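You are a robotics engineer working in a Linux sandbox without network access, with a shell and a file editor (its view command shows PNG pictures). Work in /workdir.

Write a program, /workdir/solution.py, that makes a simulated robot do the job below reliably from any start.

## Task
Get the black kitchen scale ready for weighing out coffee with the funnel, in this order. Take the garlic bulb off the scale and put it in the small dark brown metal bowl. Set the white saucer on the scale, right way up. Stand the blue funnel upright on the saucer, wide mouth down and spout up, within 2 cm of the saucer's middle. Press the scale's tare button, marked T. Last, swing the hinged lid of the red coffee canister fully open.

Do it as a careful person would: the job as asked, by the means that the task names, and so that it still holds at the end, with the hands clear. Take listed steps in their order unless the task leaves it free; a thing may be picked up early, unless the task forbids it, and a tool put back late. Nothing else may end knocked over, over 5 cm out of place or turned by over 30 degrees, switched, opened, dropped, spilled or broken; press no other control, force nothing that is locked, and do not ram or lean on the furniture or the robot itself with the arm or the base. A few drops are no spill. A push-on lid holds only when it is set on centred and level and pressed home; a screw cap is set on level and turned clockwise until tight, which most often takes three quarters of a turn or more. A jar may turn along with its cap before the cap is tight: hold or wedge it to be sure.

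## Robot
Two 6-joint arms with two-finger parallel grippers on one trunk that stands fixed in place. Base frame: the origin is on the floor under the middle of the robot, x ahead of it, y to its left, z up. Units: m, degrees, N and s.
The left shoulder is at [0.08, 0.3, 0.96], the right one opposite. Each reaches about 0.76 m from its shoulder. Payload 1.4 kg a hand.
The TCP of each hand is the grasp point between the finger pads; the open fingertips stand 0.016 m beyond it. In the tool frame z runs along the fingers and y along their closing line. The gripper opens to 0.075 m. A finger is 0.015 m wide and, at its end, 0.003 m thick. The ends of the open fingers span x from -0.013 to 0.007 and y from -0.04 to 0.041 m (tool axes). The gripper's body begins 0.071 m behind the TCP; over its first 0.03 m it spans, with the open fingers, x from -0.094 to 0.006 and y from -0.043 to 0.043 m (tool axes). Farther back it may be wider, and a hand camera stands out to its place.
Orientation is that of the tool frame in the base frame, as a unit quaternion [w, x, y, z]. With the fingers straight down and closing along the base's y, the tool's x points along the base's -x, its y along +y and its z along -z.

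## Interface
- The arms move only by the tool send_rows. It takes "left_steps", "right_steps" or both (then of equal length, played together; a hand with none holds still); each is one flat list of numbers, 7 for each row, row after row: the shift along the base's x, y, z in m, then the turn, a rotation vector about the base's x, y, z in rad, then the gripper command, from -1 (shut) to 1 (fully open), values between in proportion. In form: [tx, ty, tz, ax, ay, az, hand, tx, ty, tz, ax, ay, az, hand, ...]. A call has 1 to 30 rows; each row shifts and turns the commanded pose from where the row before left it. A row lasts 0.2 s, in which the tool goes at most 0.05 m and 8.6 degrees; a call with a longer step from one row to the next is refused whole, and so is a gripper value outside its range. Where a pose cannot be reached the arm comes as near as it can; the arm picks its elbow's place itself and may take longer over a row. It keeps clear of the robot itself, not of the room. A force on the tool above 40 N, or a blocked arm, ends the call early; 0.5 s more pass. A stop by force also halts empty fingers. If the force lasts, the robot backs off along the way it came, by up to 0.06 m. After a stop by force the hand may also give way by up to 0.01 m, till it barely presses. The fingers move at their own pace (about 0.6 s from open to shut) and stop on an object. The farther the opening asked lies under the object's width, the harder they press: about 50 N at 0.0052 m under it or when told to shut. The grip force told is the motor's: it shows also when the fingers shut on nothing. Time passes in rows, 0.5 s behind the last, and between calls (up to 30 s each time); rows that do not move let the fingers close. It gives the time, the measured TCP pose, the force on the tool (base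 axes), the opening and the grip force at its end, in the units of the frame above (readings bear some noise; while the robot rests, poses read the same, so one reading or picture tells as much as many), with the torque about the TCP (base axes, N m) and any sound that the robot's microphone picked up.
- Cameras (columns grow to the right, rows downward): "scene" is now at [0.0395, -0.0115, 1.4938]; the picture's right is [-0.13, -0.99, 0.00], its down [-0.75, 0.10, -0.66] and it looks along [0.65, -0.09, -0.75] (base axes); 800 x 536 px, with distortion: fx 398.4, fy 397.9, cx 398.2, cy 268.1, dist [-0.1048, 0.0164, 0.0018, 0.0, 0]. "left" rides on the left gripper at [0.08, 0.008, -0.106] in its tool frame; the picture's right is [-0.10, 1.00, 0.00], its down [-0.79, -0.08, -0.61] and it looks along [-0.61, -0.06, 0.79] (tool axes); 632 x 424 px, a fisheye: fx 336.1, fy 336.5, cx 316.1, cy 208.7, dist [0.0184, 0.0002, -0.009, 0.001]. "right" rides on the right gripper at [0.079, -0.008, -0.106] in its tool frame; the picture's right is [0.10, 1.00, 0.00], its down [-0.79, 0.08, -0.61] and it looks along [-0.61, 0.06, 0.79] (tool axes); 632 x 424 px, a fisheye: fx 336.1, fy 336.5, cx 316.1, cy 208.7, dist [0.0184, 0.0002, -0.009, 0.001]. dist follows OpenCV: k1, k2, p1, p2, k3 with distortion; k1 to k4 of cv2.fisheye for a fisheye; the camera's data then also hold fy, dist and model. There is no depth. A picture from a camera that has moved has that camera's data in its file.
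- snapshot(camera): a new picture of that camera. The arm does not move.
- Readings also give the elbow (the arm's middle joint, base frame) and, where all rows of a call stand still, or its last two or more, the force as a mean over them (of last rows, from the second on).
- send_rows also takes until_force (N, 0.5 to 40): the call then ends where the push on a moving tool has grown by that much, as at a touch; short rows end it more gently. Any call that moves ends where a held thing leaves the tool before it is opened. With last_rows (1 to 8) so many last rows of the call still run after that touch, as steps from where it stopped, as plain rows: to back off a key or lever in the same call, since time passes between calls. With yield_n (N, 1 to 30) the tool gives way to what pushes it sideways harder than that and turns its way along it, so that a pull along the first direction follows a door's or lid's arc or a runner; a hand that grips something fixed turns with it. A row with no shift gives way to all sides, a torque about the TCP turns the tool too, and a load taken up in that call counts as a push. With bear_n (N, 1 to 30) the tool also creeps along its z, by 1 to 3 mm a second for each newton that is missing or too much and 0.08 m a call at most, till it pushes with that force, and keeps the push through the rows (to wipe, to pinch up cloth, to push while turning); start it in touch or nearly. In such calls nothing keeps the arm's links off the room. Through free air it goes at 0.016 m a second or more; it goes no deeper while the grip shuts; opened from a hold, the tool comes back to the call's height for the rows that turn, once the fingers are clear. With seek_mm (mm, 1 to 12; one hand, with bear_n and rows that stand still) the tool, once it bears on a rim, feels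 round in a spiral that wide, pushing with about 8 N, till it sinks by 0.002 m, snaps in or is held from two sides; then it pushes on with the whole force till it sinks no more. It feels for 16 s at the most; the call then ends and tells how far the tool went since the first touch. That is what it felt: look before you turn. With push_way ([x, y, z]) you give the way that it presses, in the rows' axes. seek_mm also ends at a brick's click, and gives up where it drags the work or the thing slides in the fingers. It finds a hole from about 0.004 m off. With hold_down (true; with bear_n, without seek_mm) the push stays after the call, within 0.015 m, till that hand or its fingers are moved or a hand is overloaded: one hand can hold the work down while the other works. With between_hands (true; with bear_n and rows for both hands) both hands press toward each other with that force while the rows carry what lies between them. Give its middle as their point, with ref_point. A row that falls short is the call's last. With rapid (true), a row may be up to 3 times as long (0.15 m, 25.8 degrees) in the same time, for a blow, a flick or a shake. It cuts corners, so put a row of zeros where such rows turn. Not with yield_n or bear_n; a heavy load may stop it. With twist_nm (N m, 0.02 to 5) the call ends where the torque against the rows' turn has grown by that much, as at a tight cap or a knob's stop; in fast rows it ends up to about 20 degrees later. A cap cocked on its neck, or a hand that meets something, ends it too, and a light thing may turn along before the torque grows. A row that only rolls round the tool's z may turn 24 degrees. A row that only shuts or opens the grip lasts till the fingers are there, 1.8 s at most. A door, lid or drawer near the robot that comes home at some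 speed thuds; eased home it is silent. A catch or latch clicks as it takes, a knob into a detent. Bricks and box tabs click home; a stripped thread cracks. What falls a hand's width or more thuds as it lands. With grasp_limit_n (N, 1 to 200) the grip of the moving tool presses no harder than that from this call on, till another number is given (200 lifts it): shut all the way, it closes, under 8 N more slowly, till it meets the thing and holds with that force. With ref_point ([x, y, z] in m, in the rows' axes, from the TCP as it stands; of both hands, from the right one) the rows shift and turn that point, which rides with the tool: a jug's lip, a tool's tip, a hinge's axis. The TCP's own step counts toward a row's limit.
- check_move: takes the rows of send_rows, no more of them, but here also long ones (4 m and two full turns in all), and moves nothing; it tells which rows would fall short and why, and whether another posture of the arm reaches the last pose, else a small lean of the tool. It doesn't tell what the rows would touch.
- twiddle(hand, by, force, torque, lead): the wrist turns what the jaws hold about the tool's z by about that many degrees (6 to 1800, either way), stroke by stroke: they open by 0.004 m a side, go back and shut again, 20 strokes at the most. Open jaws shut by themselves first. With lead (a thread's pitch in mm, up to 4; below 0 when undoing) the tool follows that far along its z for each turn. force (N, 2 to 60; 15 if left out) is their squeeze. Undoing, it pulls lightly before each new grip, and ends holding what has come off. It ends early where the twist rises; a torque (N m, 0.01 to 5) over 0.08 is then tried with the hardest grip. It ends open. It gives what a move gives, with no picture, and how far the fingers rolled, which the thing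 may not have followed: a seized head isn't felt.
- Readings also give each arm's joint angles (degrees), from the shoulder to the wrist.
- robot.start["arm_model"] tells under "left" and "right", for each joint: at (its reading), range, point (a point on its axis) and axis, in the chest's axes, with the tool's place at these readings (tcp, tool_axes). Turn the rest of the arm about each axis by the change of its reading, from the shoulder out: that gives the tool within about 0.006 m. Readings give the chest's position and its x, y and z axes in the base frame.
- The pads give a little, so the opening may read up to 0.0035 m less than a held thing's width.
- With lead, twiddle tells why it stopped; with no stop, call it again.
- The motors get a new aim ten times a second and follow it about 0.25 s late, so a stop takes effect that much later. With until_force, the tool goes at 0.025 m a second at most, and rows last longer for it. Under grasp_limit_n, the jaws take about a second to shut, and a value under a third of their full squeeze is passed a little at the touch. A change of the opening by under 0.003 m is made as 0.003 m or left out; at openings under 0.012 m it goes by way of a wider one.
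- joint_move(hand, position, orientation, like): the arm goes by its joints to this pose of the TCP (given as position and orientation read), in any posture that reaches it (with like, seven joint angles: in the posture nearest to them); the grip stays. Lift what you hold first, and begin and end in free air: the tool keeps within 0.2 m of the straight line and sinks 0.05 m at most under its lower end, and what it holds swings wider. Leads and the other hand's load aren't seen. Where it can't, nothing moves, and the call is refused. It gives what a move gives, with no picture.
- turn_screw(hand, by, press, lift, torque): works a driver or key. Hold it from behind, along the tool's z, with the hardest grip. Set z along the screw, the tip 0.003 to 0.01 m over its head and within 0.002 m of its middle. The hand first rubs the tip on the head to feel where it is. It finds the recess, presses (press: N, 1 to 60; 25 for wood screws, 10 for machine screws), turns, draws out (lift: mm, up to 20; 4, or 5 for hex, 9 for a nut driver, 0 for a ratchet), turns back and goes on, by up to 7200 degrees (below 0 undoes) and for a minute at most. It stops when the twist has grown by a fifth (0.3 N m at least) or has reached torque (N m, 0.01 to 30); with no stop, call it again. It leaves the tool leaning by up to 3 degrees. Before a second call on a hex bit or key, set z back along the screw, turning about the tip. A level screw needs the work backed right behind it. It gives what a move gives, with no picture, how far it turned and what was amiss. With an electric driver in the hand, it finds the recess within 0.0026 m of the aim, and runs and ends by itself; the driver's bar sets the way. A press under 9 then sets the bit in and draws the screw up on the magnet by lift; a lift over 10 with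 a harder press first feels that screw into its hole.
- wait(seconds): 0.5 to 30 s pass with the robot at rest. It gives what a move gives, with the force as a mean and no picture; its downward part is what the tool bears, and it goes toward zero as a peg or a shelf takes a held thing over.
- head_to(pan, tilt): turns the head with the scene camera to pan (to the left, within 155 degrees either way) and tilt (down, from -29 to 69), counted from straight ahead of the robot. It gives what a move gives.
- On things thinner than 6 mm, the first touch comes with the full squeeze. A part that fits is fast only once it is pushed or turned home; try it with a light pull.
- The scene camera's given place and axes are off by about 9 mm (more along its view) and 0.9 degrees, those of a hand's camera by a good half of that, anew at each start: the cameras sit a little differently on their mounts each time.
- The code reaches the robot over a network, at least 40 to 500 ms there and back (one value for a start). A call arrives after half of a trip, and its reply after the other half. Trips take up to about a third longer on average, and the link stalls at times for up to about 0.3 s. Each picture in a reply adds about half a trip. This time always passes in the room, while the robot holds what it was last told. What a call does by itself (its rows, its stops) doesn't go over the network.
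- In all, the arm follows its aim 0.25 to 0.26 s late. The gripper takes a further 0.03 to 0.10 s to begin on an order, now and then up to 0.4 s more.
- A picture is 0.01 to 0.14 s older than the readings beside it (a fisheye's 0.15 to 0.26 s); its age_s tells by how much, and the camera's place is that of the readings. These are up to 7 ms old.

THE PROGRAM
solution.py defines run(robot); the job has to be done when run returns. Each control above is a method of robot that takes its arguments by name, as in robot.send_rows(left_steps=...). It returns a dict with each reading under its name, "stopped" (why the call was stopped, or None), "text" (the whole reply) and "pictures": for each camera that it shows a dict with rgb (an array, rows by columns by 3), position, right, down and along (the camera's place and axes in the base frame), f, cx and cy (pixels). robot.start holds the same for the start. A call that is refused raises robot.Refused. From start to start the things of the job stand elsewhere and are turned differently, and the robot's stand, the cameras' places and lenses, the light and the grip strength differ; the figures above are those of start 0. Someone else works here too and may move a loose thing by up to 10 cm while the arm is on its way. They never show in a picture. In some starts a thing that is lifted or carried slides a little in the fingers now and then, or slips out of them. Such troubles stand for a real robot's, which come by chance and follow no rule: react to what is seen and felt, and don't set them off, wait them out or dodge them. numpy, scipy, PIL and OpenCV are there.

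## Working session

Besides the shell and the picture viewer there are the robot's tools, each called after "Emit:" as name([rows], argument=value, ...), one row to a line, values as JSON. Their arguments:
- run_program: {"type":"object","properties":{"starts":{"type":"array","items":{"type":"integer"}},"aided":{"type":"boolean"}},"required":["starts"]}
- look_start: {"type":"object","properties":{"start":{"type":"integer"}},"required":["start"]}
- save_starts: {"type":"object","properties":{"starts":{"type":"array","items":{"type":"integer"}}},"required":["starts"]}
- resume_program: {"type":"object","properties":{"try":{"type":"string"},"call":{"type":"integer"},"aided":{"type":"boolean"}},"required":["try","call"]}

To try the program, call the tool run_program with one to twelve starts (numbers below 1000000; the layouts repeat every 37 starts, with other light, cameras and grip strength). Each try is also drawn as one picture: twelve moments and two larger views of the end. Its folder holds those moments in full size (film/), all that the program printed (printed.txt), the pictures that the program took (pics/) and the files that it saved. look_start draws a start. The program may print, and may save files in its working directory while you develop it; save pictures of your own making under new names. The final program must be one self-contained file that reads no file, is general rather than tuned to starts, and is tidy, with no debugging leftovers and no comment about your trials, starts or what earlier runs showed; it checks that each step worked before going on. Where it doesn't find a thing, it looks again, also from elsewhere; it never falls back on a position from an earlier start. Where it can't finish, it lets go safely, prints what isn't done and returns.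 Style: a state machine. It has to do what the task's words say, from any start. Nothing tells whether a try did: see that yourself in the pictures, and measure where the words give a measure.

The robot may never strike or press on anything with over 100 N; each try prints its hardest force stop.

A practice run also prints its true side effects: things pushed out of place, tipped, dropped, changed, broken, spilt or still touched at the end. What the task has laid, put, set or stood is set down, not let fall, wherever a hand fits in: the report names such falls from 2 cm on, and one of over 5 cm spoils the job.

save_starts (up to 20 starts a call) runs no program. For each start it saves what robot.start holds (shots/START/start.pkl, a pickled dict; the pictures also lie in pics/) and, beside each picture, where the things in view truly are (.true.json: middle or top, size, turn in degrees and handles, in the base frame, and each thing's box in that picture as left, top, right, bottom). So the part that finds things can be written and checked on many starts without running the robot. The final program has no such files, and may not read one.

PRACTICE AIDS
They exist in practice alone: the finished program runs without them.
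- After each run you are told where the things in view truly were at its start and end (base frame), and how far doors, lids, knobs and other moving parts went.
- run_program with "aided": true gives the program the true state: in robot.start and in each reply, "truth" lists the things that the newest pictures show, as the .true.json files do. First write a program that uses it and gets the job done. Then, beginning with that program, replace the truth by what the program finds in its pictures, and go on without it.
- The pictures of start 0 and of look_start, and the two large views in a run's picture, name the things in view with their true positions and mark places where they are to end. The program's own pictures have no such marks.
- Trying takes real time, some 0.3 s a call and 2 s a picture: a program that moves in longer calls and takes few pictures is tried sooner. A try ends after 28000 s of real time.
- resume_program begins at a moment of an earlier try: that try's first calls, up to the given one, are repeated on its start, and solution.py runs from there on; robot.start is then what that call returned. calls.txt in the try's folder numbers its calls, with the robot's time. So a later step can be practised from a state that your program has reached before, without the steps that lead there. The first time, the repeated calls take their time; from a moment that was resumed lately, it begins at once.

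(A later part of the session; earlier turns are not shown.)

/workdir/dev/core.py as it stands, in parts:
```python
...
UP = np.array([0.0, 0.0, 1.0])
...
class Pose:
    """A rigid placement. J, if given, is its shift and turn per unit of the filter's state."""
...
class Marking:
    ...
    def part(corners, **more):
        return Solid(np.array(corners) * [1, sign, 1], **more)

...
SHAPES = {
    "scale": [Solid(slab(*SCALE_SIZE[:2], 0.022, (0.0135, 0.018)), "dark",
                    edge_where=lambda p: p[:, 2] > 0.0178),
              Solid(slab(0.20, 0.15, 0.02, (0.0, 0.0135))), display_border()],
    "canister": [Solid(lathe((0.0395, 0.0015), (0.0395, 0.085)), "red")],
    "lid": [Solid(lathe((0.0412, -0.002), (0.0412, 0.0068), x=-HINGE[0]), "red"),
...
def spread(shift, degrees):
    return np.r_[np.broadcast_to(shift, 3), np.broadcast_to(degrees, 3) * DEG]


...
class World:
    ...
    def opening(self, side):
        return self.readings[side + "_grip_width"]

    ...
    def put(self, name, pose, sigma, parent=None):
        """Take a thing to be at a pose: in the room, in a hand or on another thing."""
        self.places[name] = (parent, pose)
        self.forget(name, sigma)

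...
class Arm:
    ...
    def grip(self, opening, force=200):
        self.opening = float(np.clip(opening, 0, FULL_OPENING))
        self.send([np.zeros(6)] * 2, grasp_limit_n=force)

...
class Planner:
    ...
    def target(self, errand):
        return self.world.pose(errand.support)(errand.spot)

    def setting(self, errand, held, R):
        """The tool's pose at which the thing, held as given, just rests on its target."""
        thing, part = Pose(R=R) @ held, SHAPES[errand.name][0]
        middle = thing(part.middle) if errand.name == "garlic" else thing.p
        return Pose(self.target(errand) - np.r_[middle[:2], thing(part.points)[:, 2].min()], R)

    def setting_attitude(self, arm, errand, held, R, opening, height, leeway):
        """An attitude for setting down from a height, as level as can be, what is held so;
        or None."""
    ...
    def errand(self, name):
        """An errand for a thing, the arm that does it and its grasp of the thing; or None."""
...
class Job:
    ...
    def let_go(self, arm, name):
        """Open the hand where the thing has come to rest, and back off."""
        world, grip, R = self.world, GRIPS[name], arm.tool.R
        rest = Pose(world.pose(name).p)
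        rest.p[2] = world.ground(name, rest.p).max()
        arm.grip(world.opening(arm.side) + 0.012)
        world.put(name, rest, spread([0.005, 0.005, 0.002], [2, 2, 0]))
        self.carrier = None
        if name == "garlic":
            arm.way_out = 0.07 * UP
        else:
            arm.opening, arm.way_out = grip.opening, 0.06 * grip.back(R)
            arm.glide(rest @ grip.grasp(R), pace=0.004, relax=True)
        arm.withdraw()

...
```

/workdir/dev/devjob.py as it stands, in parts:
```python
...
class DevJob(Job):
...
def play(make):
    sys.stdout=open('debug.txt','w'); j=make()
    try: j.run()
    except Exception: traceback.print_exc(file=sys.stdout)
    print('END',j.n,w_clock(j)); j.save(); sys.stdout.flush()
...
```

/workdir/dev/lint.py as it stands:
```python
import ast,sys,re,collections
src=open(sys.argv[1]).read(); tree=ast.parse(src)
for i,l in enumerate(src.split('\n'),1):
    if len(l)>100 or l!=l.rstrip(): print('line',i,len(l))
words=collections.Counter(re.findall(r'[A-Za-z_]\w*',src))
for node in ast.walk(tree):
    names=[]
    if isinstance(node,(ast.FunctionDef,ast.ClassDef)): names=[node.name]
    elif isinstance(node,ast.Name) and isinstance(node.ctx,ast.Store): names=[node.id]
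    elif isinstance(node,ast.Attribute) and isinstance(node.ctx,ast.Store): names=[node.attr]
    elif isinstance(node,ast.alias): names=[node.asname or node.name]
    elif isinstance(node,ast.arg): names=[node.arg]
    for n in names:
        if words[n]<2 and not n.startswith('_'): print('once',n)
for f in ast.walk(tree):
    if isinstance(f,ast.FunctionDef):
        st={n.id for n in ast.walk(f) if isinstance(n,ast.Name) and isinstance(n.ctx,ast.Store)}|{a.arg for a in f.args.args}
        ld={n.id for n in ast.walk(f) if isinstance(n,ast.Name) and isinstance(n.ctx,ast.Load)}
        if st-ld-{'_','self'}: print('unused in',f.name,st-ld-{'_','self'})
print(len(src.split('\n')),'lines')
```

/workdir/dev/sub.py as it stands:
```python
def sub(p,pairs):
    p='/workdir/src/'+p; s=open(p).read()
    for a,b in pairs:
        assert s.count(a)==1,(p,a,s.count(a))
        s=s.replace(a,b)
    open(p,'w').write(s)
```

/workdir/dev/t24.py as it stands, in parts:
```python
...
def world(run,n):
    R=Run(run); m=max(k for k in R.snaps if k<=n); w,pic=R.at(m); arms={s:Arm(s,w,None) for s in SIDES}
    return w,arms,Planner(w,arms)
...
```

```bash
cd /workdir/dev; python3 - <<'E'
from sub import sub
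sub('p5_job.py',[
('''        thing, part = Pose(R=R) @ held, SHAPES[errand.name][0]
        middle = thing(part.middle) if errand.name == "garlic" else thing.p
        return Pose(self.target(errand) - np.r_[middle[:2], thing(part.points)[:, 2].min()], R)
''','''        thing, part = Pose(R=R) @ held, SHAPES[errand.name][0]
        middle = thing(part.middle) if errand.name == "garlic" else thing.p
        if errand.support == "bowl":  # centre the leaning fingers in its mouth
            middle = middle - 0.018 * R[:, 2]
        return Pose(self.target(errand) - np.r_[middle[:2], thing(part.points)[:, 2].min()], R)
'''),
('''        """Open the hand where the thing has come to rest, and back off."""
''','''        """Open the hand where the thing has come to rest, and back off. Fingers that the bowl's
        wall has stopped are narrowed again, or they could take the bowl with them."""
'''),
('''        arm.grip(world.opening(arm.side) + 0.012)
        world.put(name, rest, spread([0.005, 0.005, 0.002], [2, 2, 0]))
        self.carrier = None
        if name == "garlic":
            arm.way_out = 0.07 * UP
''','''        arm.grip(world.opening(arm.side) + (0.008 if name == "garlic" else 0.012))
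        world.put(name, rest, spread([0.005, 0.005, 0.002], [2, 2, 0]))
        self.carrier = None
        if name == "garlic":
            arm.way_out = 0.07 * UP
            if world.opening(arm.side) < arm.opening - 0.0004:
                arm.grip(world.opening(arm.side) - 0.003)
'''),
])
E
sh build.sh; python3 lint.py core.py; cat sol_dev.py; cat devjob.py | head -120; cat sum.sh
```

```text
unused in outline {'_step'}
1682 lines
import sys; sys.path.insert(0,'/workdir/dev')
from devjob import *
def run(robot):
    play(lambda: DevJob(robot))
import core, pickle, time, traceback, sys, numpy as np
from core import *
from viz import overlay
np.set_printoptions(precision=1,suppress=True,linewidth=190)
N={'canister':'coffee canister','funnel':'funnel','scale':'kitchen scale','saucer':'saucer','bowl':'copper bowl','garlic':'garlic'}
KEEP=('errand','taken_at','canister_home','clicked')
def desc(p):
    z=p.R[:,2]; return '(%.0f %.0f %.0f)'%tuple(p.p*1000)+' h%.0f t%.0f r%.0f'%(np.arctan2(z[1],z[0])/DEG,np.arccos(-z[2])/DEG,np.arctan2(p.R[2,1],-p.R[2,0])/DEG)
class DevJob(Job):
    def __init__(s,robot):
        s.n=0; s.log=[('start',{},robot.start)]; s.truth={}; s.snaps={}; s.states={}; super().__init__(robot)
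        w=s.world; ob=w.observe
        def observe(pic,names=None):
            v=ob(pic,names)
            if names is None: s.report(pic,v)
            return v
        w.observe=observe
        for fn in ('search','search_lid'):
            def wrap(fn=fn,f=getattr(w,fn)):
                def g(pic,*a):
                    t=time.process_time(); r=f(pic,*a); print(' #%d'%s.n,fn,*a,r,'%.1fs'%(time.process_time()-t),s.tell(a[0] if a else 'lid',r) if r else ''); s.snap(); return r
                setattr(w,fn,g)
            wrap()
        def named(words,f):
            def g(): print('==',words,'gib',s.watch.garlic_in_bowl,'zero',s.watch.display_is_zero); return f()
            return g
        s.steps=[(a,b,named(a,c)) for a,b,c in s.steps]
        call=s.watch.call
        def devcall(control,**a):
            s.n+=1; r=call(control,**a); s.log.append((control,a,r))
            if r.get('truth'):
                t=r['truth']; t=t['things'] if isinstance(t,dict) else t
                s.truth={o['name']:o for o in t}
            if r['stopped']: print(' #%d STOPPED'%s.n,r['stopped'])
            if 'grasp_limit_n' in a: print(' #%d grip'%s.n,*[r[k] for k in r if 'grip' in k])
            if r.get('heard'): print(' #%d heard'%s.n,r['heard'])
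            return r
        s.watch.call=devcall
        for a in s.arms.values():
            a.call=devcall
            def wrap(a=a,g=a.glide):
                def glide(*goals,**k):
                    try: return g(*goals,**k)
                    finally:
                        e=a.tool.step_to(goals[-1]); r=w.readings
                        print(' #%d t%.0f %s ->'%(s.n,r['clock'],a.side[0]),desc(goals[-1]),'via%d'%(len(goals)-1) if len(goals)>1 else '','err',(-e[:3]*1000).round(0),'%.1fdeg'%(np.linalg.norm(e[3:])/DEG),'lead',(a.lead()*1000).round(0),'w%.1f'%(1000*w.opening(a.side)))
                a.glide=glide
            wrap()
    def tell(s,n,v):
        w=s.world; p=w.pose(n); out=' %s%s'%(n[:3],{True:'+',False:'X',None:'?'}[v])
        if n=='lid':
            t=s.truth.get('coffee canister lid')
            return out+'%.0f'%(w.lid_angle()/DEG)+('/%.0f'%t['now'] if t else '')
        t=s.truth.get(N[n])
        if t and v is not None:
            c=np.array(t['centre'][:2])
            if n=='funnel': c=c-0.01*np.array([np.cos(t['yaw']*DEG),np.sin(t['yaw']*DEG)])
            d=(p.p-np.r_[c,t['foot_top_z'][0]]-s.gauge())*1000; out+='(%.0f %.0f %.0f)'%tuple(d)
            if p.lean()>1.5*DEG or t['tilt']>1: out+='L%.0f/%.0f'%(p.lean()/DEG,t['tilt'])
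            if n=='canister': out+='y%.0f/%.0f'%(p.yaw()/DEG,t['yaw']+90)
        return out
    def snap(s):
        w=s.world
        s.snaps[s.n]=(w.x.copy(),w.P.copy(),dict(w.places),{k:x for k,x in w.readings.items() if k not in('pictures','truth')})
        s.states[s.n]={k:getattr(s,k,None) for k in KEEP}; s.states[s.n].update(gib=s.watch.garlic_in_bowl,side=s.carrier and s.carrier.side)
    def report(s,pic,v):
        w=s.world
        print(' #%d look %s'%(s.n,pic.camera),''.join(s.tell(n,v.get(n)) for n in w.places if v.get(n) is not None),''.join('F' if x else 'x' for k,x in v.items() if 'finger' in k))
        overlay(w,pic,'o%03d.png'%s.n); s.snap()
    def gauge(s):
        if 'kitchen scale' in s.truth: s.sc=s.truth['kitchen scale']['centre']
        if 'scale' not in s.world.places or not hasattr(s,'sc'): return 0
        return (s.world.pose('scale').p-s.sc)*[1,1,0]
    def save(s):
        pickle.dump((s.log,s.snaps),open('log.pkl','wb')); pickle.dump(s.states,open('states.pkl','wb'))
def resumed(robot,run,n):
    import glob,os
    d=glob.glob('/workdir/runs/'+run+'*')[0]
    log,snaps=pickle.load(open(d+'/log.pkl','rb'))
    class Rb:
        start=log[0][2]
        def __getattr__(s,k): return getattr(robot,k)
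    j=DevJob(Rb()); w=j.world; m=max(k for k in snaps if k<=n)
    x,P,pl,r=snaps[m]; w.x,w.P,w.places=x.copy(),P.copy(),dict(pl)
    for c,a,r in log[1:n+1]: w.readings={**w.readings,**r}
    j.n=n; j.log=log[:n+1]; j.snaps={k:v for k,v in snaps.items() if k<=n}
    if os.path.exists(d+'/states.pkl'):
        j.states={k:v for k,v in pickle.load(open(d+'/states.pkl','rb')).items() if k<=n}
        for k,v in j.states[m].items(): setattr(j,k,v)
        j.watch.garlic_in_bowl=j.gib; j.carrier=j.arms.get(j.side)
    for a in j.arms.values(): a.commanded=w.told_tool(a.side); a.opening=min(w.opening(a.side),.075)
    return j
def play(make):
    sys.stdout=open('debug.txt','w'); j=make()
    try: j.run()
    except Exception: traceback.print_exc(file=sys.stdout)
    print('END',j.n,w_clock(j)); j.save(); sys.stdout.flush()
def w_clock(j): return j.world.readings['clock']
def can(j):
    c=j.truth.get('coffee canister',{}); l=j.truth.get('coffee canister lid',{})
    return 'can',c.get('centre'),c.get('yaw'),c.get('tilt'),'lid',l.get('now')
# sum.sh RUNPREFIX : setbacks and steps
for d in /workdir/runs/$1*; do echo "--- $(basename $d)"; grep -E "^==|Setback|STOPPED|Traceback|Error|Not done|ready|^END|heard" $d/debug.txt | sed 's/gib.*//; s/the //g; s/; commanded pose.*//' | tr '\n' '|' | cut -c1-${2:-900}; echo; done
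```

```bash
cd /workdir; cat > dev/sol_garlic.py <<'E'
import sys; sys.path.insert(0,'/workdir/dev')
from devjob import *
def make(robot):
    j=DevJob(robot); j.steps=j.undone=j.steps[:1]; return j
def run(robot):
    play(lambda: make(robot))
E
cp dev/sol_garlic.py solution.py
```

```text
(no output)
```

Emit:
run_program(starts=[1034,1048,1055,8,7,11,32,50], aided=true)

```text
start 1034: the program ran to its end; ended at 107 s after 73 calls; force stops 0; side effects: none; picture: runs/039_start1034/film.png
truly, at the start (base frame, m): garlic middle [0.535, 0.025, 0.936], turned 75.0 degrees; copper bowl middle [0.499, -0.178, 0.93], turned 78.0 degrees; saucer middle [0.534, 0.232, 0.911], turned 177.0 degrees; kitchen scale pan top [0.598, 0.05, 0.918], turned -90.0 degrees; funnel middle [0.643, -0.175, 0.962], turned -90.0 degrees; kitchen scale tare button middle [0.494, -0.005, 0.919], slid to -0.0 (shut 0.0, open 0.002); coffee canister lid middle [0.658, 0.25, 0.989], turned to -0.0 degrees (shut 0.0, open 105.0); silicone pot grip middle [0.35, -0.492, 1.051], turned -90.0 degrees; coffee canister middle [0.66, 0.25, 0.942], turned -90.0 degrees; kitchen scale middle [0.58, 0.05, 0.909], turned -90.0 degrees; matches box middle [0.68, -0.29, 0.915], turned -90.0 degrees; printed tea towel middle [0.35, -0.682, 0.968], its own corners [[0.34, -0.624, 0.824], [0.345, -0.733, 0.823], [0.353, -0.736, 0.862], [0.359, -0.625, 0.859]], 6% lying open; front right gas knob middle [0.56, 0.6, 0.919], turned to 0.0 degrees (shut 0.0, open 180.0); utensil unit top drawer middle [0.644, -0.165, 0.719], slid to 0.0 (shut 0.0, open 0.43); oven door middle [0.408, -0.697, 0.888], turned to -0.0 degrees (shut 0.0, open 88.0); back right gas knob middle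 [0.56, 0.663, 0.919], turned to 0.0 degrees (shut 0.0, open 180.0)
truly, at the end (base frame, m): garlic middle [0.498, -0.231, 0.924], turned 31.0 degrees; copper bowl middle [0.497, -0.231, 0.93], turned 78.0 degrees; saucer middle [0.534, 0.232, 0.911], turned 177.0 degrees; kitchen scale pan top [0.598, 0.05, 0.918], turned -90.0 degrees; funnel middle [0.643, -0.175, 0.962], turned -90.0 degrees; kitchen scale tare button middle [0.494, -0.005, 0.919], slid to -0.0 (shut 0.0, open 0.002); coffee canister lid middle [0.658, 0.25, 0.989], turned to -0.0 degrees (shut 0.0, open 105.0); silicone pot grip middle [0.35, -0.492, 1.051], turned -90.0 degrees; silicone pot grip middle [0.35, -0.575, 1.051], turned -90.0 degrees; oven function knob middle [0.391, -0.527, 1.18], turned to 0.0 degrees (shut 0.0, open 120.0); printed tea towel middle [0.35, -0.682, 0.968], its own corners [[0.34, -0.624, 0.824], [0.345, -0.733, 0.823], [0.353, -0.736, 0.862], [0.359, -0.625, 0.859]], 6% lying open; strainer middle [0.6, -0.373, 1.291], turned -90.0 degrees; coffee canister middle [0.66, 0.25, 0.942], turned -90.0 degrees
truly, parts that move: kitchen scale tare button slides from 0 (shut) to 2 (open) mm: -0 at the start, -0 to -0 on the way, -0 at the end; coffee canister lid turns from 0 (shut) to 105 (open) degrees: -0 at the start, -0 to -0 on the way, -0 at the end; front right gas knob turns from 0 (shut) to 180 (open) degrees: 0 at the start, 0 to 0 on the way, 0 at the end; utensil unit top drawer slides from 0 (shut) to 430 (open) mm: 0 at the start, 0 to 0 on the way, 0 at the end; oven door turns from 0 (shut) to 88 (open) degrees: -0 at the start, -0 to -0 on the way, -0 at the end; back right gas knob turns from 0 (shut) to 180 (open) degrees: 0 at the start,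 0 to 0 on the way, 0 at the end; oven function knob turns from 0 (shut) to 120 (open) degrees: 0 at the start, 0 to 0 on the way, 0 at the end

start 1048: the program ran to its end; ended at 89 s after 50 calls; force stops 0; side effects: none; picture: runs/039_start1048/film.png
truly, at the start (base frame, m): garlic middle [0.607, -0.035, 0.936], turned 151.0 degrees; copper bowl middle [0.534, -0.271, 0.93], turned -89.0 degrees; saucer middle [0.531, 0.236, 0.911], turned -61.0 degrees; kitchen scale pan top [0.648, 0.0, 0.918], turned -90.0 degrees; funnel middle [0.715, -0.206, 0.962], turned -90.0 degrees; kitchen scale tare button middle [0.544, -0.055, 0.919], slid to -0.0 (shut 0.0, open 0.002); coffee canister lid middle [0.708, 0.2, 0.989], turned to -0.0 degrees (shut 0.0, open 105.0); silicone pot grip middle [0.4, -0.542, 1.051], turned -90.0 degrees; front right gas knob middle [0.61, 0.55, 0.919], turned to 0.0 degrees (shut 0.0, open 180.0); coffee canister middle [0.71, 0.2, 0.942], turned -90.0 degrees; back right gas knob middle [0.61, 0.613, 0.919], turned to 0.0 degrees (shut 0.0, open 180.0); kitchen scale middle [0.63, 0.0, 0.909], turned -90.0 degrees; silicone pot grip middle [0.4, -0.626, 1.051], turned -90.0 degrees; matches box middle [0.73, -0.34, 0.915], turned -90.0 degrees; oven function knob middle [0.441, -0.577, 1.18], turned to 0.0 degrees (shut 0.0, open 120.0); utensil unit top drawer middle [0.694, -0.215, 0.719], slid to 0.0 (shut 0.0, open 0.43)
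truly, at the end (base frame, m): garlic middle [0.531, -0.267, 0.924], turned 128.0 degrees; copper bowl middle [0.534, -0.271, 0.93], turned -89.0 degrees; saucer middle [0.531, 0.236, 0.911], turned -61.0 degrees; kitchen scale pan top [0.648, 0.0, 0.918], turned -90.0 degrees; funnel middle [0.715, -0.206, 0.962], turned -90.0 degrees; kitchen scale tare button middle [0.544, -0.055, 0.919], slid to -0.0 (shut 0.0, open 0.002); coffee canister lid middle [0.708, 0.2, 0.989], turned to -0.0 degrees (shut 0.0, open 105.0); silicone pot grip middle [0.4, -0.542, 1.051], turned -90.0 degrees; silicone pot grip middle [0.4, -0.626, 1.051], turned -90.0 degrees; oven function knob middle [0.441, -0.577, 1.18], turned to 0.0 degrees (shut 0.0, open 120.0)
truly, parts that move: kitchen scale tare button slides from 0 (shut) to 2 (open) mm: -0 at the start, -0 to -0 on the way, -0 at the end; coffee canister lid turns from 0 (shut) to 105 (open) degrees: -0 at the start, -0 to -0 on the way, -0 at the end; front right gas knob turns from 0 (shut) to 180 (open) degrees: 0 at the start, 0 to 0 on the way, 0 at the end; back right gas knob turns from 0 (shut) to 180 (open) degrees: 0 at the start, 0 to 0 on the way, 0 at the end; oven function knob turns from 0 (shut) to 120 (open) degrees: 0 at the start, 0 to 0 on the way, 0 at the end; utensil unit top drawer slides from 0 (shut) to 430 (open) mm: 0 at the start, 0 to 0 on the way, 0 at the end

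start 1055: the program ran to its end; ended at 144 s after 94 calls; force stops 0; side effects: none; picture: runs/039_start1055/film.png
truly, at the start (base frame, m): garlic middle [0.668, 0.102, 0.936], turned -90.0 degrees; copper bowl middle [0.518, -0.175, 0.93], turned 140.0 degrees; saucer middle [0.547, 0.33, 0.911], turned -84.0 degrees; kitchen scale pan top [0.648, 0.05, 0.918], turned -90.0 degrees; funnel middle [0.662, -0.175, 0.962], turned -90.0 degrees; kitchen scale tare button middle [0.544, -0.005, 0.919], slid to -0.0 (shut 0.0, open 0.002); coffee canister lid middle [0.708, 0.25, 0.989], turned to -0.0 degrees (shut 0.0, open 105.0); coffee canister middle [0.71, 0.25, 0.942], turned -90.0 degrees; matches box middle [0.73, -0.29, 0.915], turned -90.0 degrees; kitchen scale middle [0.63, 0.05, 0.909], turned -90.0 degrees; utensil unit top drawer middle [0.694, -0.165, 0.719], slid to 0.0 (shut 0.0, open 0.43); front right gas knob middle [0.61, 0.6, 0.919], turned to 0.0 degrees (shut 0.0, open 180.0); oven door middle [0.458, -0.697, 0.888], turned to -0.0 degrees (shut 0.0, open 88.0); back right gas knob middle [0.61, 0.663, 0.919], turned to 0.0 degrees (shut 0.0, open 180.0)
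truly, at the end (base frame, m): garlic middle [0.514, -0.178, 0.923], turned -112.0 degrees; copper bowl middle [0.518, -0.175, 0.93], turned 140.0 degrees; saucer middle [0.547, 0.33, 0.911], turned -84.0 degrees; kitchen scale pan top [0.648, 0.05, 0.918], turned -90.0 degrees; funnel middle [0.662, -0.175, 0.962], turned -90.0 degrees; kitchen scale tare button middle [0.544, -0.005, 0.919], slid to -0.0 (shut 0.0, open 0.002); coffee canister lid middle [0.708, 0.25, 0.989], turned to -0.0 degrees (shut 0.0, open 105.0); silicone pot grip middle [0.4, -0.492, 1.051], turned -90.0 degrees; silicone pot grip middle [0.4, -0.575, 1.051], turned -90.0 degrees; oven function knob middle [0.441, -0.527, 1.18], turned to 0.0 degrees (shut 0.0, open 120.0); printed tea towel middle [0.4, -0.682, 0.968], its own corners [[0.39, -0.624, 0.824], [0.395, -0.733, 0.823], [0.403, -0.736, 0.862], [0.409, -0.625, 0.859]], 6% lying open
truly, parts that move: kitchen scale tare button slides from 0 (shut) to 2 (open) mm: -0 at the start, -0 to -0 on the way, -0 at the end; coffee canister lid turns from 0 (shut) to 105 (open) degrees: -0 at the start, -0 to -0 on the way, -0 at the end; utensil unit top drawer slides from 0 (shut) to 430 (open) mm: 0 at the start, 0 to 0 on the way, 0 at the end; front right gas knob turns from 0 (shut) to 180 (open) degrees: 0 at the start, 0 to 0 on the way, 0 at the end; oven door turns from 0 (shut) to 88 (open) degrees: -0 at the start, -0 to -0 on the way, -0 at the end; back right gas knob turns from 0 (shut) to 180 (open) degrees: 0 at the start, 0 to 0 on the way, 0 at the end; oven function knob turns from 0 (shut) to 120 (open) degrees: 0 at the start, 0 to 0 on the way, 0 at the end; utensil unit second drawer slides from 0 (shut) to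 430 (open) mm: 0 at the start, 0 to 0 on the way, 0 at the end

start 8: the program ran to its end; ended at 87 s after 53 calls; force stops 0; side effects: none; picture: runs/039_start8/film.png
truly, at the start (base frame, m): garlic middle [0.521, 0.062, 0.936], turned -27.0 degrees; copper bowl middle [0.413, -0.215, 0.93], turned 155.0 degrees; saucer middle [0.382, 0.211, 0.911], turned -15.0 degrees; kitchen scale pan top [0.498, 0.0, 0.918], turned -90.0 degrees; funnel middle [0.569, -0.214, 0.962], turned -90.0 degrees; kitchen scale tare button middle [0.394, -0.055, 0.919], slid to -0.0 (shut 0.0, open 0.002); coffee canister lid middle [0.558, 0.2, 0.989], turned to -0.0 degrees (shut 0.0, open 105.0); matches box middle [0.58, -0.34, 0.915], turned -90.0 degrees; wooden spoon middle [0.747, -0.198, 1.05], turned -162.0 degrees; strainer middle [0.5, -0.423, 1.291], turned -90.0 degrees; coffee canister middle [0.56, 0.2, 0.942], turned -90.0 degrees; front right gas knob middle [0.46, 0.55, 0.919], turned to 0.0 degrees (shut 0.0, open 180.0); kitchen scale middle [0.48, 0.0, 0.909], turned -90.0 degrees; spoon crock middle [0.795, -0.2, 0.975], turned -90.0 degrees; utensil unit top drawer middle [0.544, -0.215, 0.719], slid to 0.0 (shut 0.0, open 0.43); tea strainer middle [0.67, -0.434, 1.279], turned -90.0 degrees
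truly, at the end (base frame, m): garlic middle [0.418, -0.218, 0.924], turned -53.0 degrees; copper bowl middle [0.413, -0.215, 0.93], turned 155.0 degrees; saucer middle [0.382, 0.211, 0.911], turned -15.0 degrees; kitchen scale pan top [0.498, 0.0, 0.918], turned -90.0 degrees; funnel middle [0.569, -0.214, 0.962], turned -90.0 degrees; kitchen scale tare button middle [0.394, -0.055, 0.919], slid to -0.0 (shut 0.0, open 0.002); coffee canister lid middle [0.558, 0.2, 0.989], turned to -0.0 degrees (shut 0.0, open 105.0); silicone pot grip middle [0.25, -0.542, 1.051], turned -90.0 degrees; strainer middle [0.5, -0.423, 1.291], turned -90.0 degrees; front right gas knob middle [0.46, 0.55, 0.919], turned to 0.0 degrees (shut 0.0, open 180.0); matches box middle [0.58, -0.34, 0.915], turned -90.0 degrees; coffee canister middle [0.56, 0.2, 0.942], turned -90.0 degrees; back right gas knob middle [0.46, 0.612, 0.919], turned to 0.0 degrees (shut 0.0, open 180.0); kitchen scale middle [0.48, 0.0, 0.909], turned -90.0 degrees; printed tea towel middle [0.25, -0.732, 0.968], its own corners [[0.24, -0.674, 0.824], [0.245, -0.783, 0.823], [0.253, -0.786, 0.862], [0.259, -0.675, 0.859]], 6% lying open
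truly, parts that move: kitchen scale tare button slides from 0 (shut) to 2 (open) mm: -0 at the start, -0 to -0 on the way, -0 at the end; coffee canister lid turns from 0 (shut) to 105 (open) degrees: -0 at the start, -0 to -0 on the way, -0 at the end; front right gas knob turns from 0 (shut) to 180 (open) degrees: 0 at the start, 0 to 0 on the way, 0 at the end; utensil unit top drawer slides from 0 (shut) to 430 (open) mm: 0 at the start, 0 to 0 on the way, 0 at the end; back right gas knob turns from 0 (shut) to 180 (open) degrees: 0 at the start, 0 to 0 on the way, 0 at the end

start 7: the program ran to its end; ended at 77 s after 50 calls; force stops 0; side effects: none; picture: runs/039_start7/film.png
truly, at the start (base frame, m): garlic middle [0.493, 0.042, 0.936], turned 162.0 degrees; copper bowl middle [0.369, -0.187, 0.93], turned -42.0 degrees; saucer middle [0.371, 0.219, 0.911], turned 108.0 degrees; kitchen scale pan top [0.498, 0.0, 0.918], turned -90.0 degrees; funnel middle [0.574, -0.219, 0.962], turned -90.0 degrees; kitchen scale tare button middle [0.394, -0.055, 0.919], slid to -0.0 (shut 0.0, open 0.002); coffee canister lid middle [0.558, 0.2, 0.989], turned to -0.0 degrees (shut 0.0, open 105.0); matches box middle [0.58, -0.34, 0.915], turned -90.0 degrees; strainer middle [0.5, -0.423, 1.291], turned -90.0 degrees; wooden spoon middle [0.747, -0.198, 1.05], turned -162.0 degrees; coffee canister middle [0.56, 0.2, 0.942], turned -90.0 degrees; tea strainer middle [0.67, -0.434, 1.279], turned -90.0 degrees; kitchen scale middle [0.48, 0.0, 0.909], turned -90.0 degrees; spoon crock middle [0.795, -0.2, 0.975], turned -90.0 degrees; utensil unit top drawer middle [0.544, -0.215, 0.719], slid to 0.0 (shut 0.0, open 0.43); wooden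 spoon middle [0.801, -0.273, 1.089], turned -147.0 degrees
truly, at the end (base frame, m): garlic middle [0.364, -0.186, 0.924], turned 125.0 degrees; copper bowl middle [0.369, -0.187, 0.93], turned -42.0 degrees; saucer middle [0.371, 0.219, 0.911], turned 108.0 degrees; kitchen scale pan top [0.498, 0.0, 0.918], turned -90.0 degrees; funnel middle [0.574, -0.219, 0.962], turned -90.0 degrees; kitchen scale tare button middle [0.394, -0.055, 0.919], slid to -0.0 (shut 0.0, open 0.002); coffee canister lid middle [0.558, 0.2, 0.989], turned to -0.0 degrees (shut 0.0, open 105.0); silicone pot grip middle [0.25, -0.542, 1.051], turned -90.0 degrees; silicone pot grip middle [0.25, -0.626, 1.051], turned -90.0 degrees; strainer middle [0.5, -0.423, 1.291], turned -90.0 degrees; front right gas knob middle [0.46, 0.55, 0.919], turned to 0.0 degrees (shut 0.0, open 180.0); coffee canister middle [0.56, 0.2, 0.942], turned -90.0 degrees; matches box middle [0.58, -0.34, 0.915], turned -90.0 degrees; back right gas knob middle [0.46, 0.612, 0.919], turned to 0.0 degrees (shut 0.0, open 180.0); kitchen scale middle [0.48, 0.0, 0.909], turned -90.0 degrees; printed tea towel middle [0.25, -0.732, 0.968], its own corners [[0.24, -0.674, 0.824], [0.245, -0.783, 0.823], [0.253, -0.786, 0.862], [0.259, -0.675, 0.859]], 6% lying open
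truly, parts that move: kitchen scale tare button slides from 0 (shut) to 2 (open) mm: -0 at the start, -0 to -0 on the way, -0 at the end; coffee canister lid turns from 0 (shut) to 105 (open) degrees: -0 at the start, -0 to -0 on the way, -0 at the end; utensil unit top drawer slides from 0 (shut) to 430 (open) mm: 0 at the start, 0 to 0 on the way, 0 at the end; front right gas knob turns from 0 (shut) to 180 (open) degrees: 0 at the start, 0 to 0 on the way, 0 at the end; back right gas knob turns from 0 (shut) to 180 (open) degrees: 0 at the start, 0 to 0 on the way, 0 at the end; oven function knob turns from 0 (shut) to 120 (open) degrees: 0 at the start, 0 to 0 on the way, 0 at the end

start 11: the program ran to its end; ended at 152 s after 103 calls; force stops 0; side effects: none; picture: runs/039_start11/film.png
truly, at the start (base frame, m): garlic middle [0.591, -0.011, 0.936], turned -119.0 degrees; copper bowl middle [0.486, -0.272, 0.93], turned 157.0 degrees; saucer middle [0.48, 0.256, 0.911], turned -146.0 degrees; kitchen scale pan top [0.598, 0.0, 0.918], turned -90.0 degrees; funnel middle [0.658, -0.195, 0.962], turned -90.0 degrees; kitchen scale tare button middle [0.494, -0.055, 0.919], slid to -0.0 (shut 0.0, open 0.002); coffee canister lid middle [0.658, 0.2, 0.989], turned to -0.0 degrees (shut 0.0, open 105.0); silicone pot grip middle [0.35, -0.542, 1.051], turned -90.0 degrees; front right gas knob middle [0.56, 0.55, 0.919], turned to 0.0 degrees (shut 0.0, open 180.0); coffee canister middle [0.66, 0.2, 0.942], turned -90.0 degrees; matches box middle [0.68, -0.34, 0.915], turned -90.0 degrees; silicone pot grip middle [0.35, -0.626, 1.051], turned -90.0 degrees; utensil unit top drawer middle [0.644, -0.215, 0.719], slid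 to 0.0 (shut 0.0, open 0.43); kitchen scale middle [0.58, 0.0, 0.909], turned -90.0 degrees; back right gas knob middle [0.56, 0.613, 0.919], turned to 0.0 degrees (shut 0.0, open 180.0)
truly, at the end (base frame, m): garlic middle [0.485, -0.274, 0.923], turned -157.0 degrees; copper bowl middle [0.486, -0.272, 0.93], turned 157.0 degrees; saucer middle [0.48, 0.256, 0.911], turned -146.0 degrees; kitchen scale pan top [0.598, 0.0, 0.918], turned -90.0 degrees; funnel middle [0.658, -0.195, 0.962], turned -90.0 degrees; kitchen scale tare button middle [0.494, -0.055, 0.919], slid to -0.0 (shut 0.0, open 0.002); coffee canister lid middle [0.658, 0.2, 0.989], turned to -0.0 degrees (shut 0.0, open 105.0); silicone pot grip middle [0.35, -0.542, 1.051], turned -90.0 degrees; oven function knob middle [0.391, -0.577, 1.18], turned to 0.0 degrees (shut 0.0, open 120.0); silicone pot grip middle [0.35, -0.626, 1.051], turned -90.0 degrees; front right gas knob middle [0.56, 0.55, 0.919], turned to 0.0 degrees (shut 0.0, open 180.0); strainer middle [0.6, -0.423, 1.291], turned -90.0 degrees
truly, parts that move: kitchen scale tare button slides from 0 (shut) to 2 (open) mm: -0 at the start, -0 to -0 on the way, -0 at the end; coffee canister lid turns from 0 (shut) to 105 (open) degrees: -0 at the start, -0 to -0 on the way, -0 at the end; front right gas knob turns from 0 (shut) to 180 (open) degrees: 0 at the start, 0 to 0 on the way, 0 at the end; utensil unit top drawer slides from 0 (shut) to 430 (open) mm: 0 at the start, 0 to 0 on the way, 0 at the end; back right gas knob turns from 0 (shut) to 180 (open) degrees: 0 at the start, 0 to 0 on the way, 0 at the end; oven function knob turns from 0 (shut) to 120 (open) degrees: 0 at the start, 0 to 0 on the way, 0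 at the end

start 32: the program ran to its end; ended at 74 s after 44 calls; force stops 0; side effects: none; picture: runs/039_start32/film.png
truly, at the start (base frame, m): garlic middle [0.624, -0.051, 0.936], turned 13.0 degrees; copper bowl middle [0.509, -0.189, 0.93], turned -70.0 degrees; saucer middle [0.469, 0.222, 0.911], turned -29.0 degrees; kitchen scale pan top [0.598, 0.0, 0.918], turned -90.0 degrees; funnel middle [0.584, -0.334, 0.962], turned -90.0 degrees; kitchen scale tare button middle [0.494, -0.055, 0.919], slid to -0.0 (shut 0.0, open 0.002); coffee canister lid middle [0.658, 0.2, 0.989], turned to -0.0 degrees (shut 0.0, open 105.0); silicone pot grip middle [0.35, -0.542, 1.051], turned -90.0 degrees; front right gas knob middle [0.56, 0.55, 0.919], turned to 0.0 degrees (shut 0.0, open 180.0); coffee canister middle [0.66, 0.2, 0.942], turned -90.0 degrees; matches box middle [0.68, -0.34, 0.915], turned -90.0 degrees; utensil unit top drawer middle [0.644, -0.215, 0.719], slid to 0.0 (shut 0.0, open 0.43); back right gas knob middle [0.56, 0.613, 0.919], turned to 0.0 degrees (shut 0.0, open 180.0); kitchen scale middle [0.58, 0.0, 0.909], turned -90.0 degrees; printed tea towel middle [0.35, -0.732, 0.968], its own corners [[0.34, -0.674, 0.824], [0.345, -0.783, 0.823], [0.353, -0.786, 0.862], [0.359, -0.675, 0.859]], 6% lying open
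truly, at the end (base frame, m): garlic middle [0.511, -0.186, 0.924], turned -8.0 degrees; copper bowl middle [0.509, -0.189, 0.93], turned -70.0 degrees; saucer middle [0.469, 0.222, 0.911], turned -29.0 degrees; kitchen scale pan top [0.598, 0.0, 0.918], turned -90.0 degrees; funnel middle [0.584, -0.334, 0.962], turned -90.0 degrees; kitchen scale tare button middle [0.494, -0.055, 0.919], slid to -0.0 (shut 0.0, open 0.002); coffee canister lid middle [0.658, 0.2, 0.989], turned to -0.0 degrees (shut 0.0, open 105.0); silicone pot grip middle [0.35, -0.542, 1.051], turned -90.0 degrees; oven function knob middle [0.391, -0.577, 1.18], turned to 0.0 degrees (shut 0.0, open 120.0); silicone pot grip middle [0.35, -0.626, 1.051], turned -90.0 degrees; front right gas knob middle [0.56, 0.55, 0.919], turned to 0.0 degrees (shut 0.0, open 180.0); strainer middle [0.6, -0.423, 1.291], turned -90.0 degrees
truly, parts that move: kitchen scale tare button slides from 0 (shut) to 2 (open) mm: -0 at the start, -0 to -0 on the way, -0 at the end; coffee canister lid turns from 0 (shut) to 105 (open) degrees: -0 at the start, -0 to -0 on the way, -0 at the end; front right gas knob turns from 0 (shut) to 180 (open) degrees: 0 at the start, 0 to 0 on the way, 0 at the end; utensil unit top drawer slides from 0 (shut) to 430 (open) mm: 0 at the start, 0 to 0 on the way, 0 at the end; back right gas knob turns from 0 (shut) to 180 (open) degrees: 0 at the start, 0 to 0 on the way, 0 at the end; oven function knob turns from 0 (shut) to 120 (open) degrees: 0 at the start, 0 to 0 on the way, 0 at the end

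start 50: the program ran to its end; ended at 78 s after 47 calls; force stops 0; side effects: none; picture: runs/039_start50/film.png
truly, at the start (base frame, m): garlic middle [0.522, 0.024, 0.936], turned 86.0 degrees; copper bowl middle [0.451, -0.257, 0.93], turned 90.0 degrees; saucer middle [0.526, 0.24, 0.911], turned 81.0 degrees; kitchen scale pan top [0.598, 0.0, 0.918], turned -90.0 degrees; funnel middle [0.626, -0.225, 0.962], turned -90.0 degrees; kitchen scale tare button middle [0.494, -0.055, 0.919], slid to -0.0 (shut 0.0, open 0.002); coffee canister lid middle [0.658, 0.2, 0.989], turned to -0.0 degrees (shut 0.0, open 105.0); silicone pot grip middle [0.35, -0.542, 1.051], turned -90.0 degrees; front right gas knob middle [0.56, 0.55, 0.919], turned to 0.0 degrees (shut 0.0, open 180.0); coffee canister middle [0.66, 0.2, 0.942], turned -90.0 degrees; matches box middle [0.68, -0.34, 0.915], turned -90.0 degrees; utensil unit top drawer middle [0.644, -0.215, 0.719], slid to 0.0 (shut 0.0, open 0.43); back right gas knob middle [0.56, 0.613, 0.919], turned to 0.0 degrees (shut 0.0, open 180.0); kitchen scale middle [0.58, 0.0, 0.909], turned -90.0 degrees; printed tea towel middle [0.35, -0.732, 0.968], its own corners [[0.34, -0.674, 0.824], [0.345, -0.783, 0.823], [0.353, -0.786, 0.862], [0.359, -0.675, 0.859]], 6% lying open
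truly, at the end (base frame, m): garlic middle [0.45, -0.259, 0.924], turned 54.0 degrees; copper bowl middle [0.451, -0.257, 0.93], turned 90.0 degrees; saucer middle [0.526, 0.24, 0.911], turned 81.0 degrees; kitchen scale pan top [0.598, 0.0, 0.918], turned -90.0 degrees; funnel middle [0.626, -0.225, 0.962], turned -90.0 degrees; kitchen scale tare button middle [0.494, -0.055, 0.919], slid to -0.0 (shut 0.0, open 0.002); coffee canister lid middle [0.658, 0.2, 0.989], turned to -0.0 degrees (shut 0.0, open 105.0); silicone pot grip middle [0.35, -0.542, 1.051], turned -90.0 degrees; oven function knob middle [0.391, -0.577, 1.18], turned to 0.0 degrees (shut 0.0, open 120.0); silicone pot grip middle [0.35, -0.626, 1.051], turned -90.0 degrees; front right gas knob middle [0.56, 0.55, 0.919], turned to 0.0 degrees (shut 0.0, open 180.0); strainer middle [0.6, -0.423, 1.291], turned -90.0 degrees
truly, parts that move: kitchen scale tare button slides from 0 (shut) to 2 (open) mm: -0 at the start, -0 to -0 on the way, -0 at the end; coffee canister lid turns from 0 (shut) to 105 (open) degrees: -0 at the start, -0 to -0 on the way, -0 at the end; front right gas knob turns from 0 (shut) to 180 (open) degrees: 0 at the start, 0 to 0 on the way, 0 at the end; utensil unit top drawer slides from 0 (shut) to 430 (open) mm: 0 at the start, 0 to 0 on the way, 0 at the end; back right gas knob turns from 0 (shut) to 180 (open) degrees: 0 at the start, 0 to 0 on the way, 0 at the end; oven function knob turns from 0 (shut) to 120 (open) degrees: 0 at the start, 0 to 0 on the way, 0 at the end; utensil unit second drawer slides from 0 (shut) to 430 (open) mm: 0 at the start, 0 to 0 on the way, 0 at the end
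```

```bash
cd /workdir; cp dev/core.py solution.py; for d in runs/039*; do echo $d; grep -E "grip|Setback|END" $d/debug.txt | tr '\n' '|'; echo; done
```

```text
runs/039_start1034
 #31 grip 0.075 0.1 0.0454 14.1|Setback: the bowl is not where it was.| #65 grip 0.075 0.0 0.053 0.1| #70 grip 0.075 0.1 0.075 0.1|END 73 106.8|
runs/039_start1048
 #26 grip 0.075 0.1 0.0451 12.3| #42 grip 0.075 0.0 0.0531 0.1| #47 grip 0.075 0.0 0.075 0.0|END 50 88.0|
runs/039_start1055
 #26 grip 0.0475 11.3 0.0751 0.0| #42 grip 0.0554 0.1 0.0751 0.1| #47 grip 0.0751 0.0 0.0751 0.0| #67 grip 0.0751 0.0 0.0435 14.8| #86 grip 0.0751 0.0 0.0513 0.1| #91 grip 0.0751 0.1 0.0751 0.0|END 94 143.7|
runs/039_start11
 #22 grip 0.075 0.0 0.0395 9.7|Setback: the right arm was stopped: stopped in row 3 (right hand): the held thing left the tool; the commanded pose is now the measured one.| #29 grip 0.075 0.0 0.075 0.2| #53 grip 0.075 0.1 0.0401 13.7|Setback: the right arm was stopped: stopped in row 4 (right hand): the held thing left the tool; the commanded pose is now the measured one.| #60 grip 0.075 0.2 0.075 0.0| #80 grip 0.075 0.0 0.0498 9.6| #95 grip 0.075 0.1 0.0578 0.0| #100 grip 0.075 0.1 0.0749 0.1|END 103 151.3|
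runs/039_start32
 #21 grip 0.075 0.1 0.0471 9.6| #36 grip 0.075 0.1 0.054 0.1| #41 grip 0.075 0.1 0.075 0.1|END 44 73.4|
runs/039_start50
 #22 grip 0.075 0.0 0.0455 15.0| #39 grip 0.075 0.1 0.0533 0.0| #44 grip 0.075 0.1 0.075 0.1|END 47 77.1|
runs/039_start7
 #2 grip 0.0749 0.0 0.0749 0.0| #4 grip 0.0749 0.1 0.0749 0.0| #28 grip 0.0749 0.1 0.0444 14.8| #42 grip 0.0749 0.0 0.0523 0.1| #47 grip 0.0749 0.0 0.0749 0.0|END 50 77.0|
runs/039_start8
 #27 grip 0.075 0.1 0.0472 11.2| #45 grip 0.075 0.1 0.0552 0.1| #50 grip 0.075 0.0 0.075 0.1|END 53 86.7|
```

```bash
cd /workdir; cp dev/core.py solution.py; cp dev/core.py dev/sol_v3.py; md5sum solution.py
```

```text
57e68442dda5e995948de5326549610b  solution.py
```

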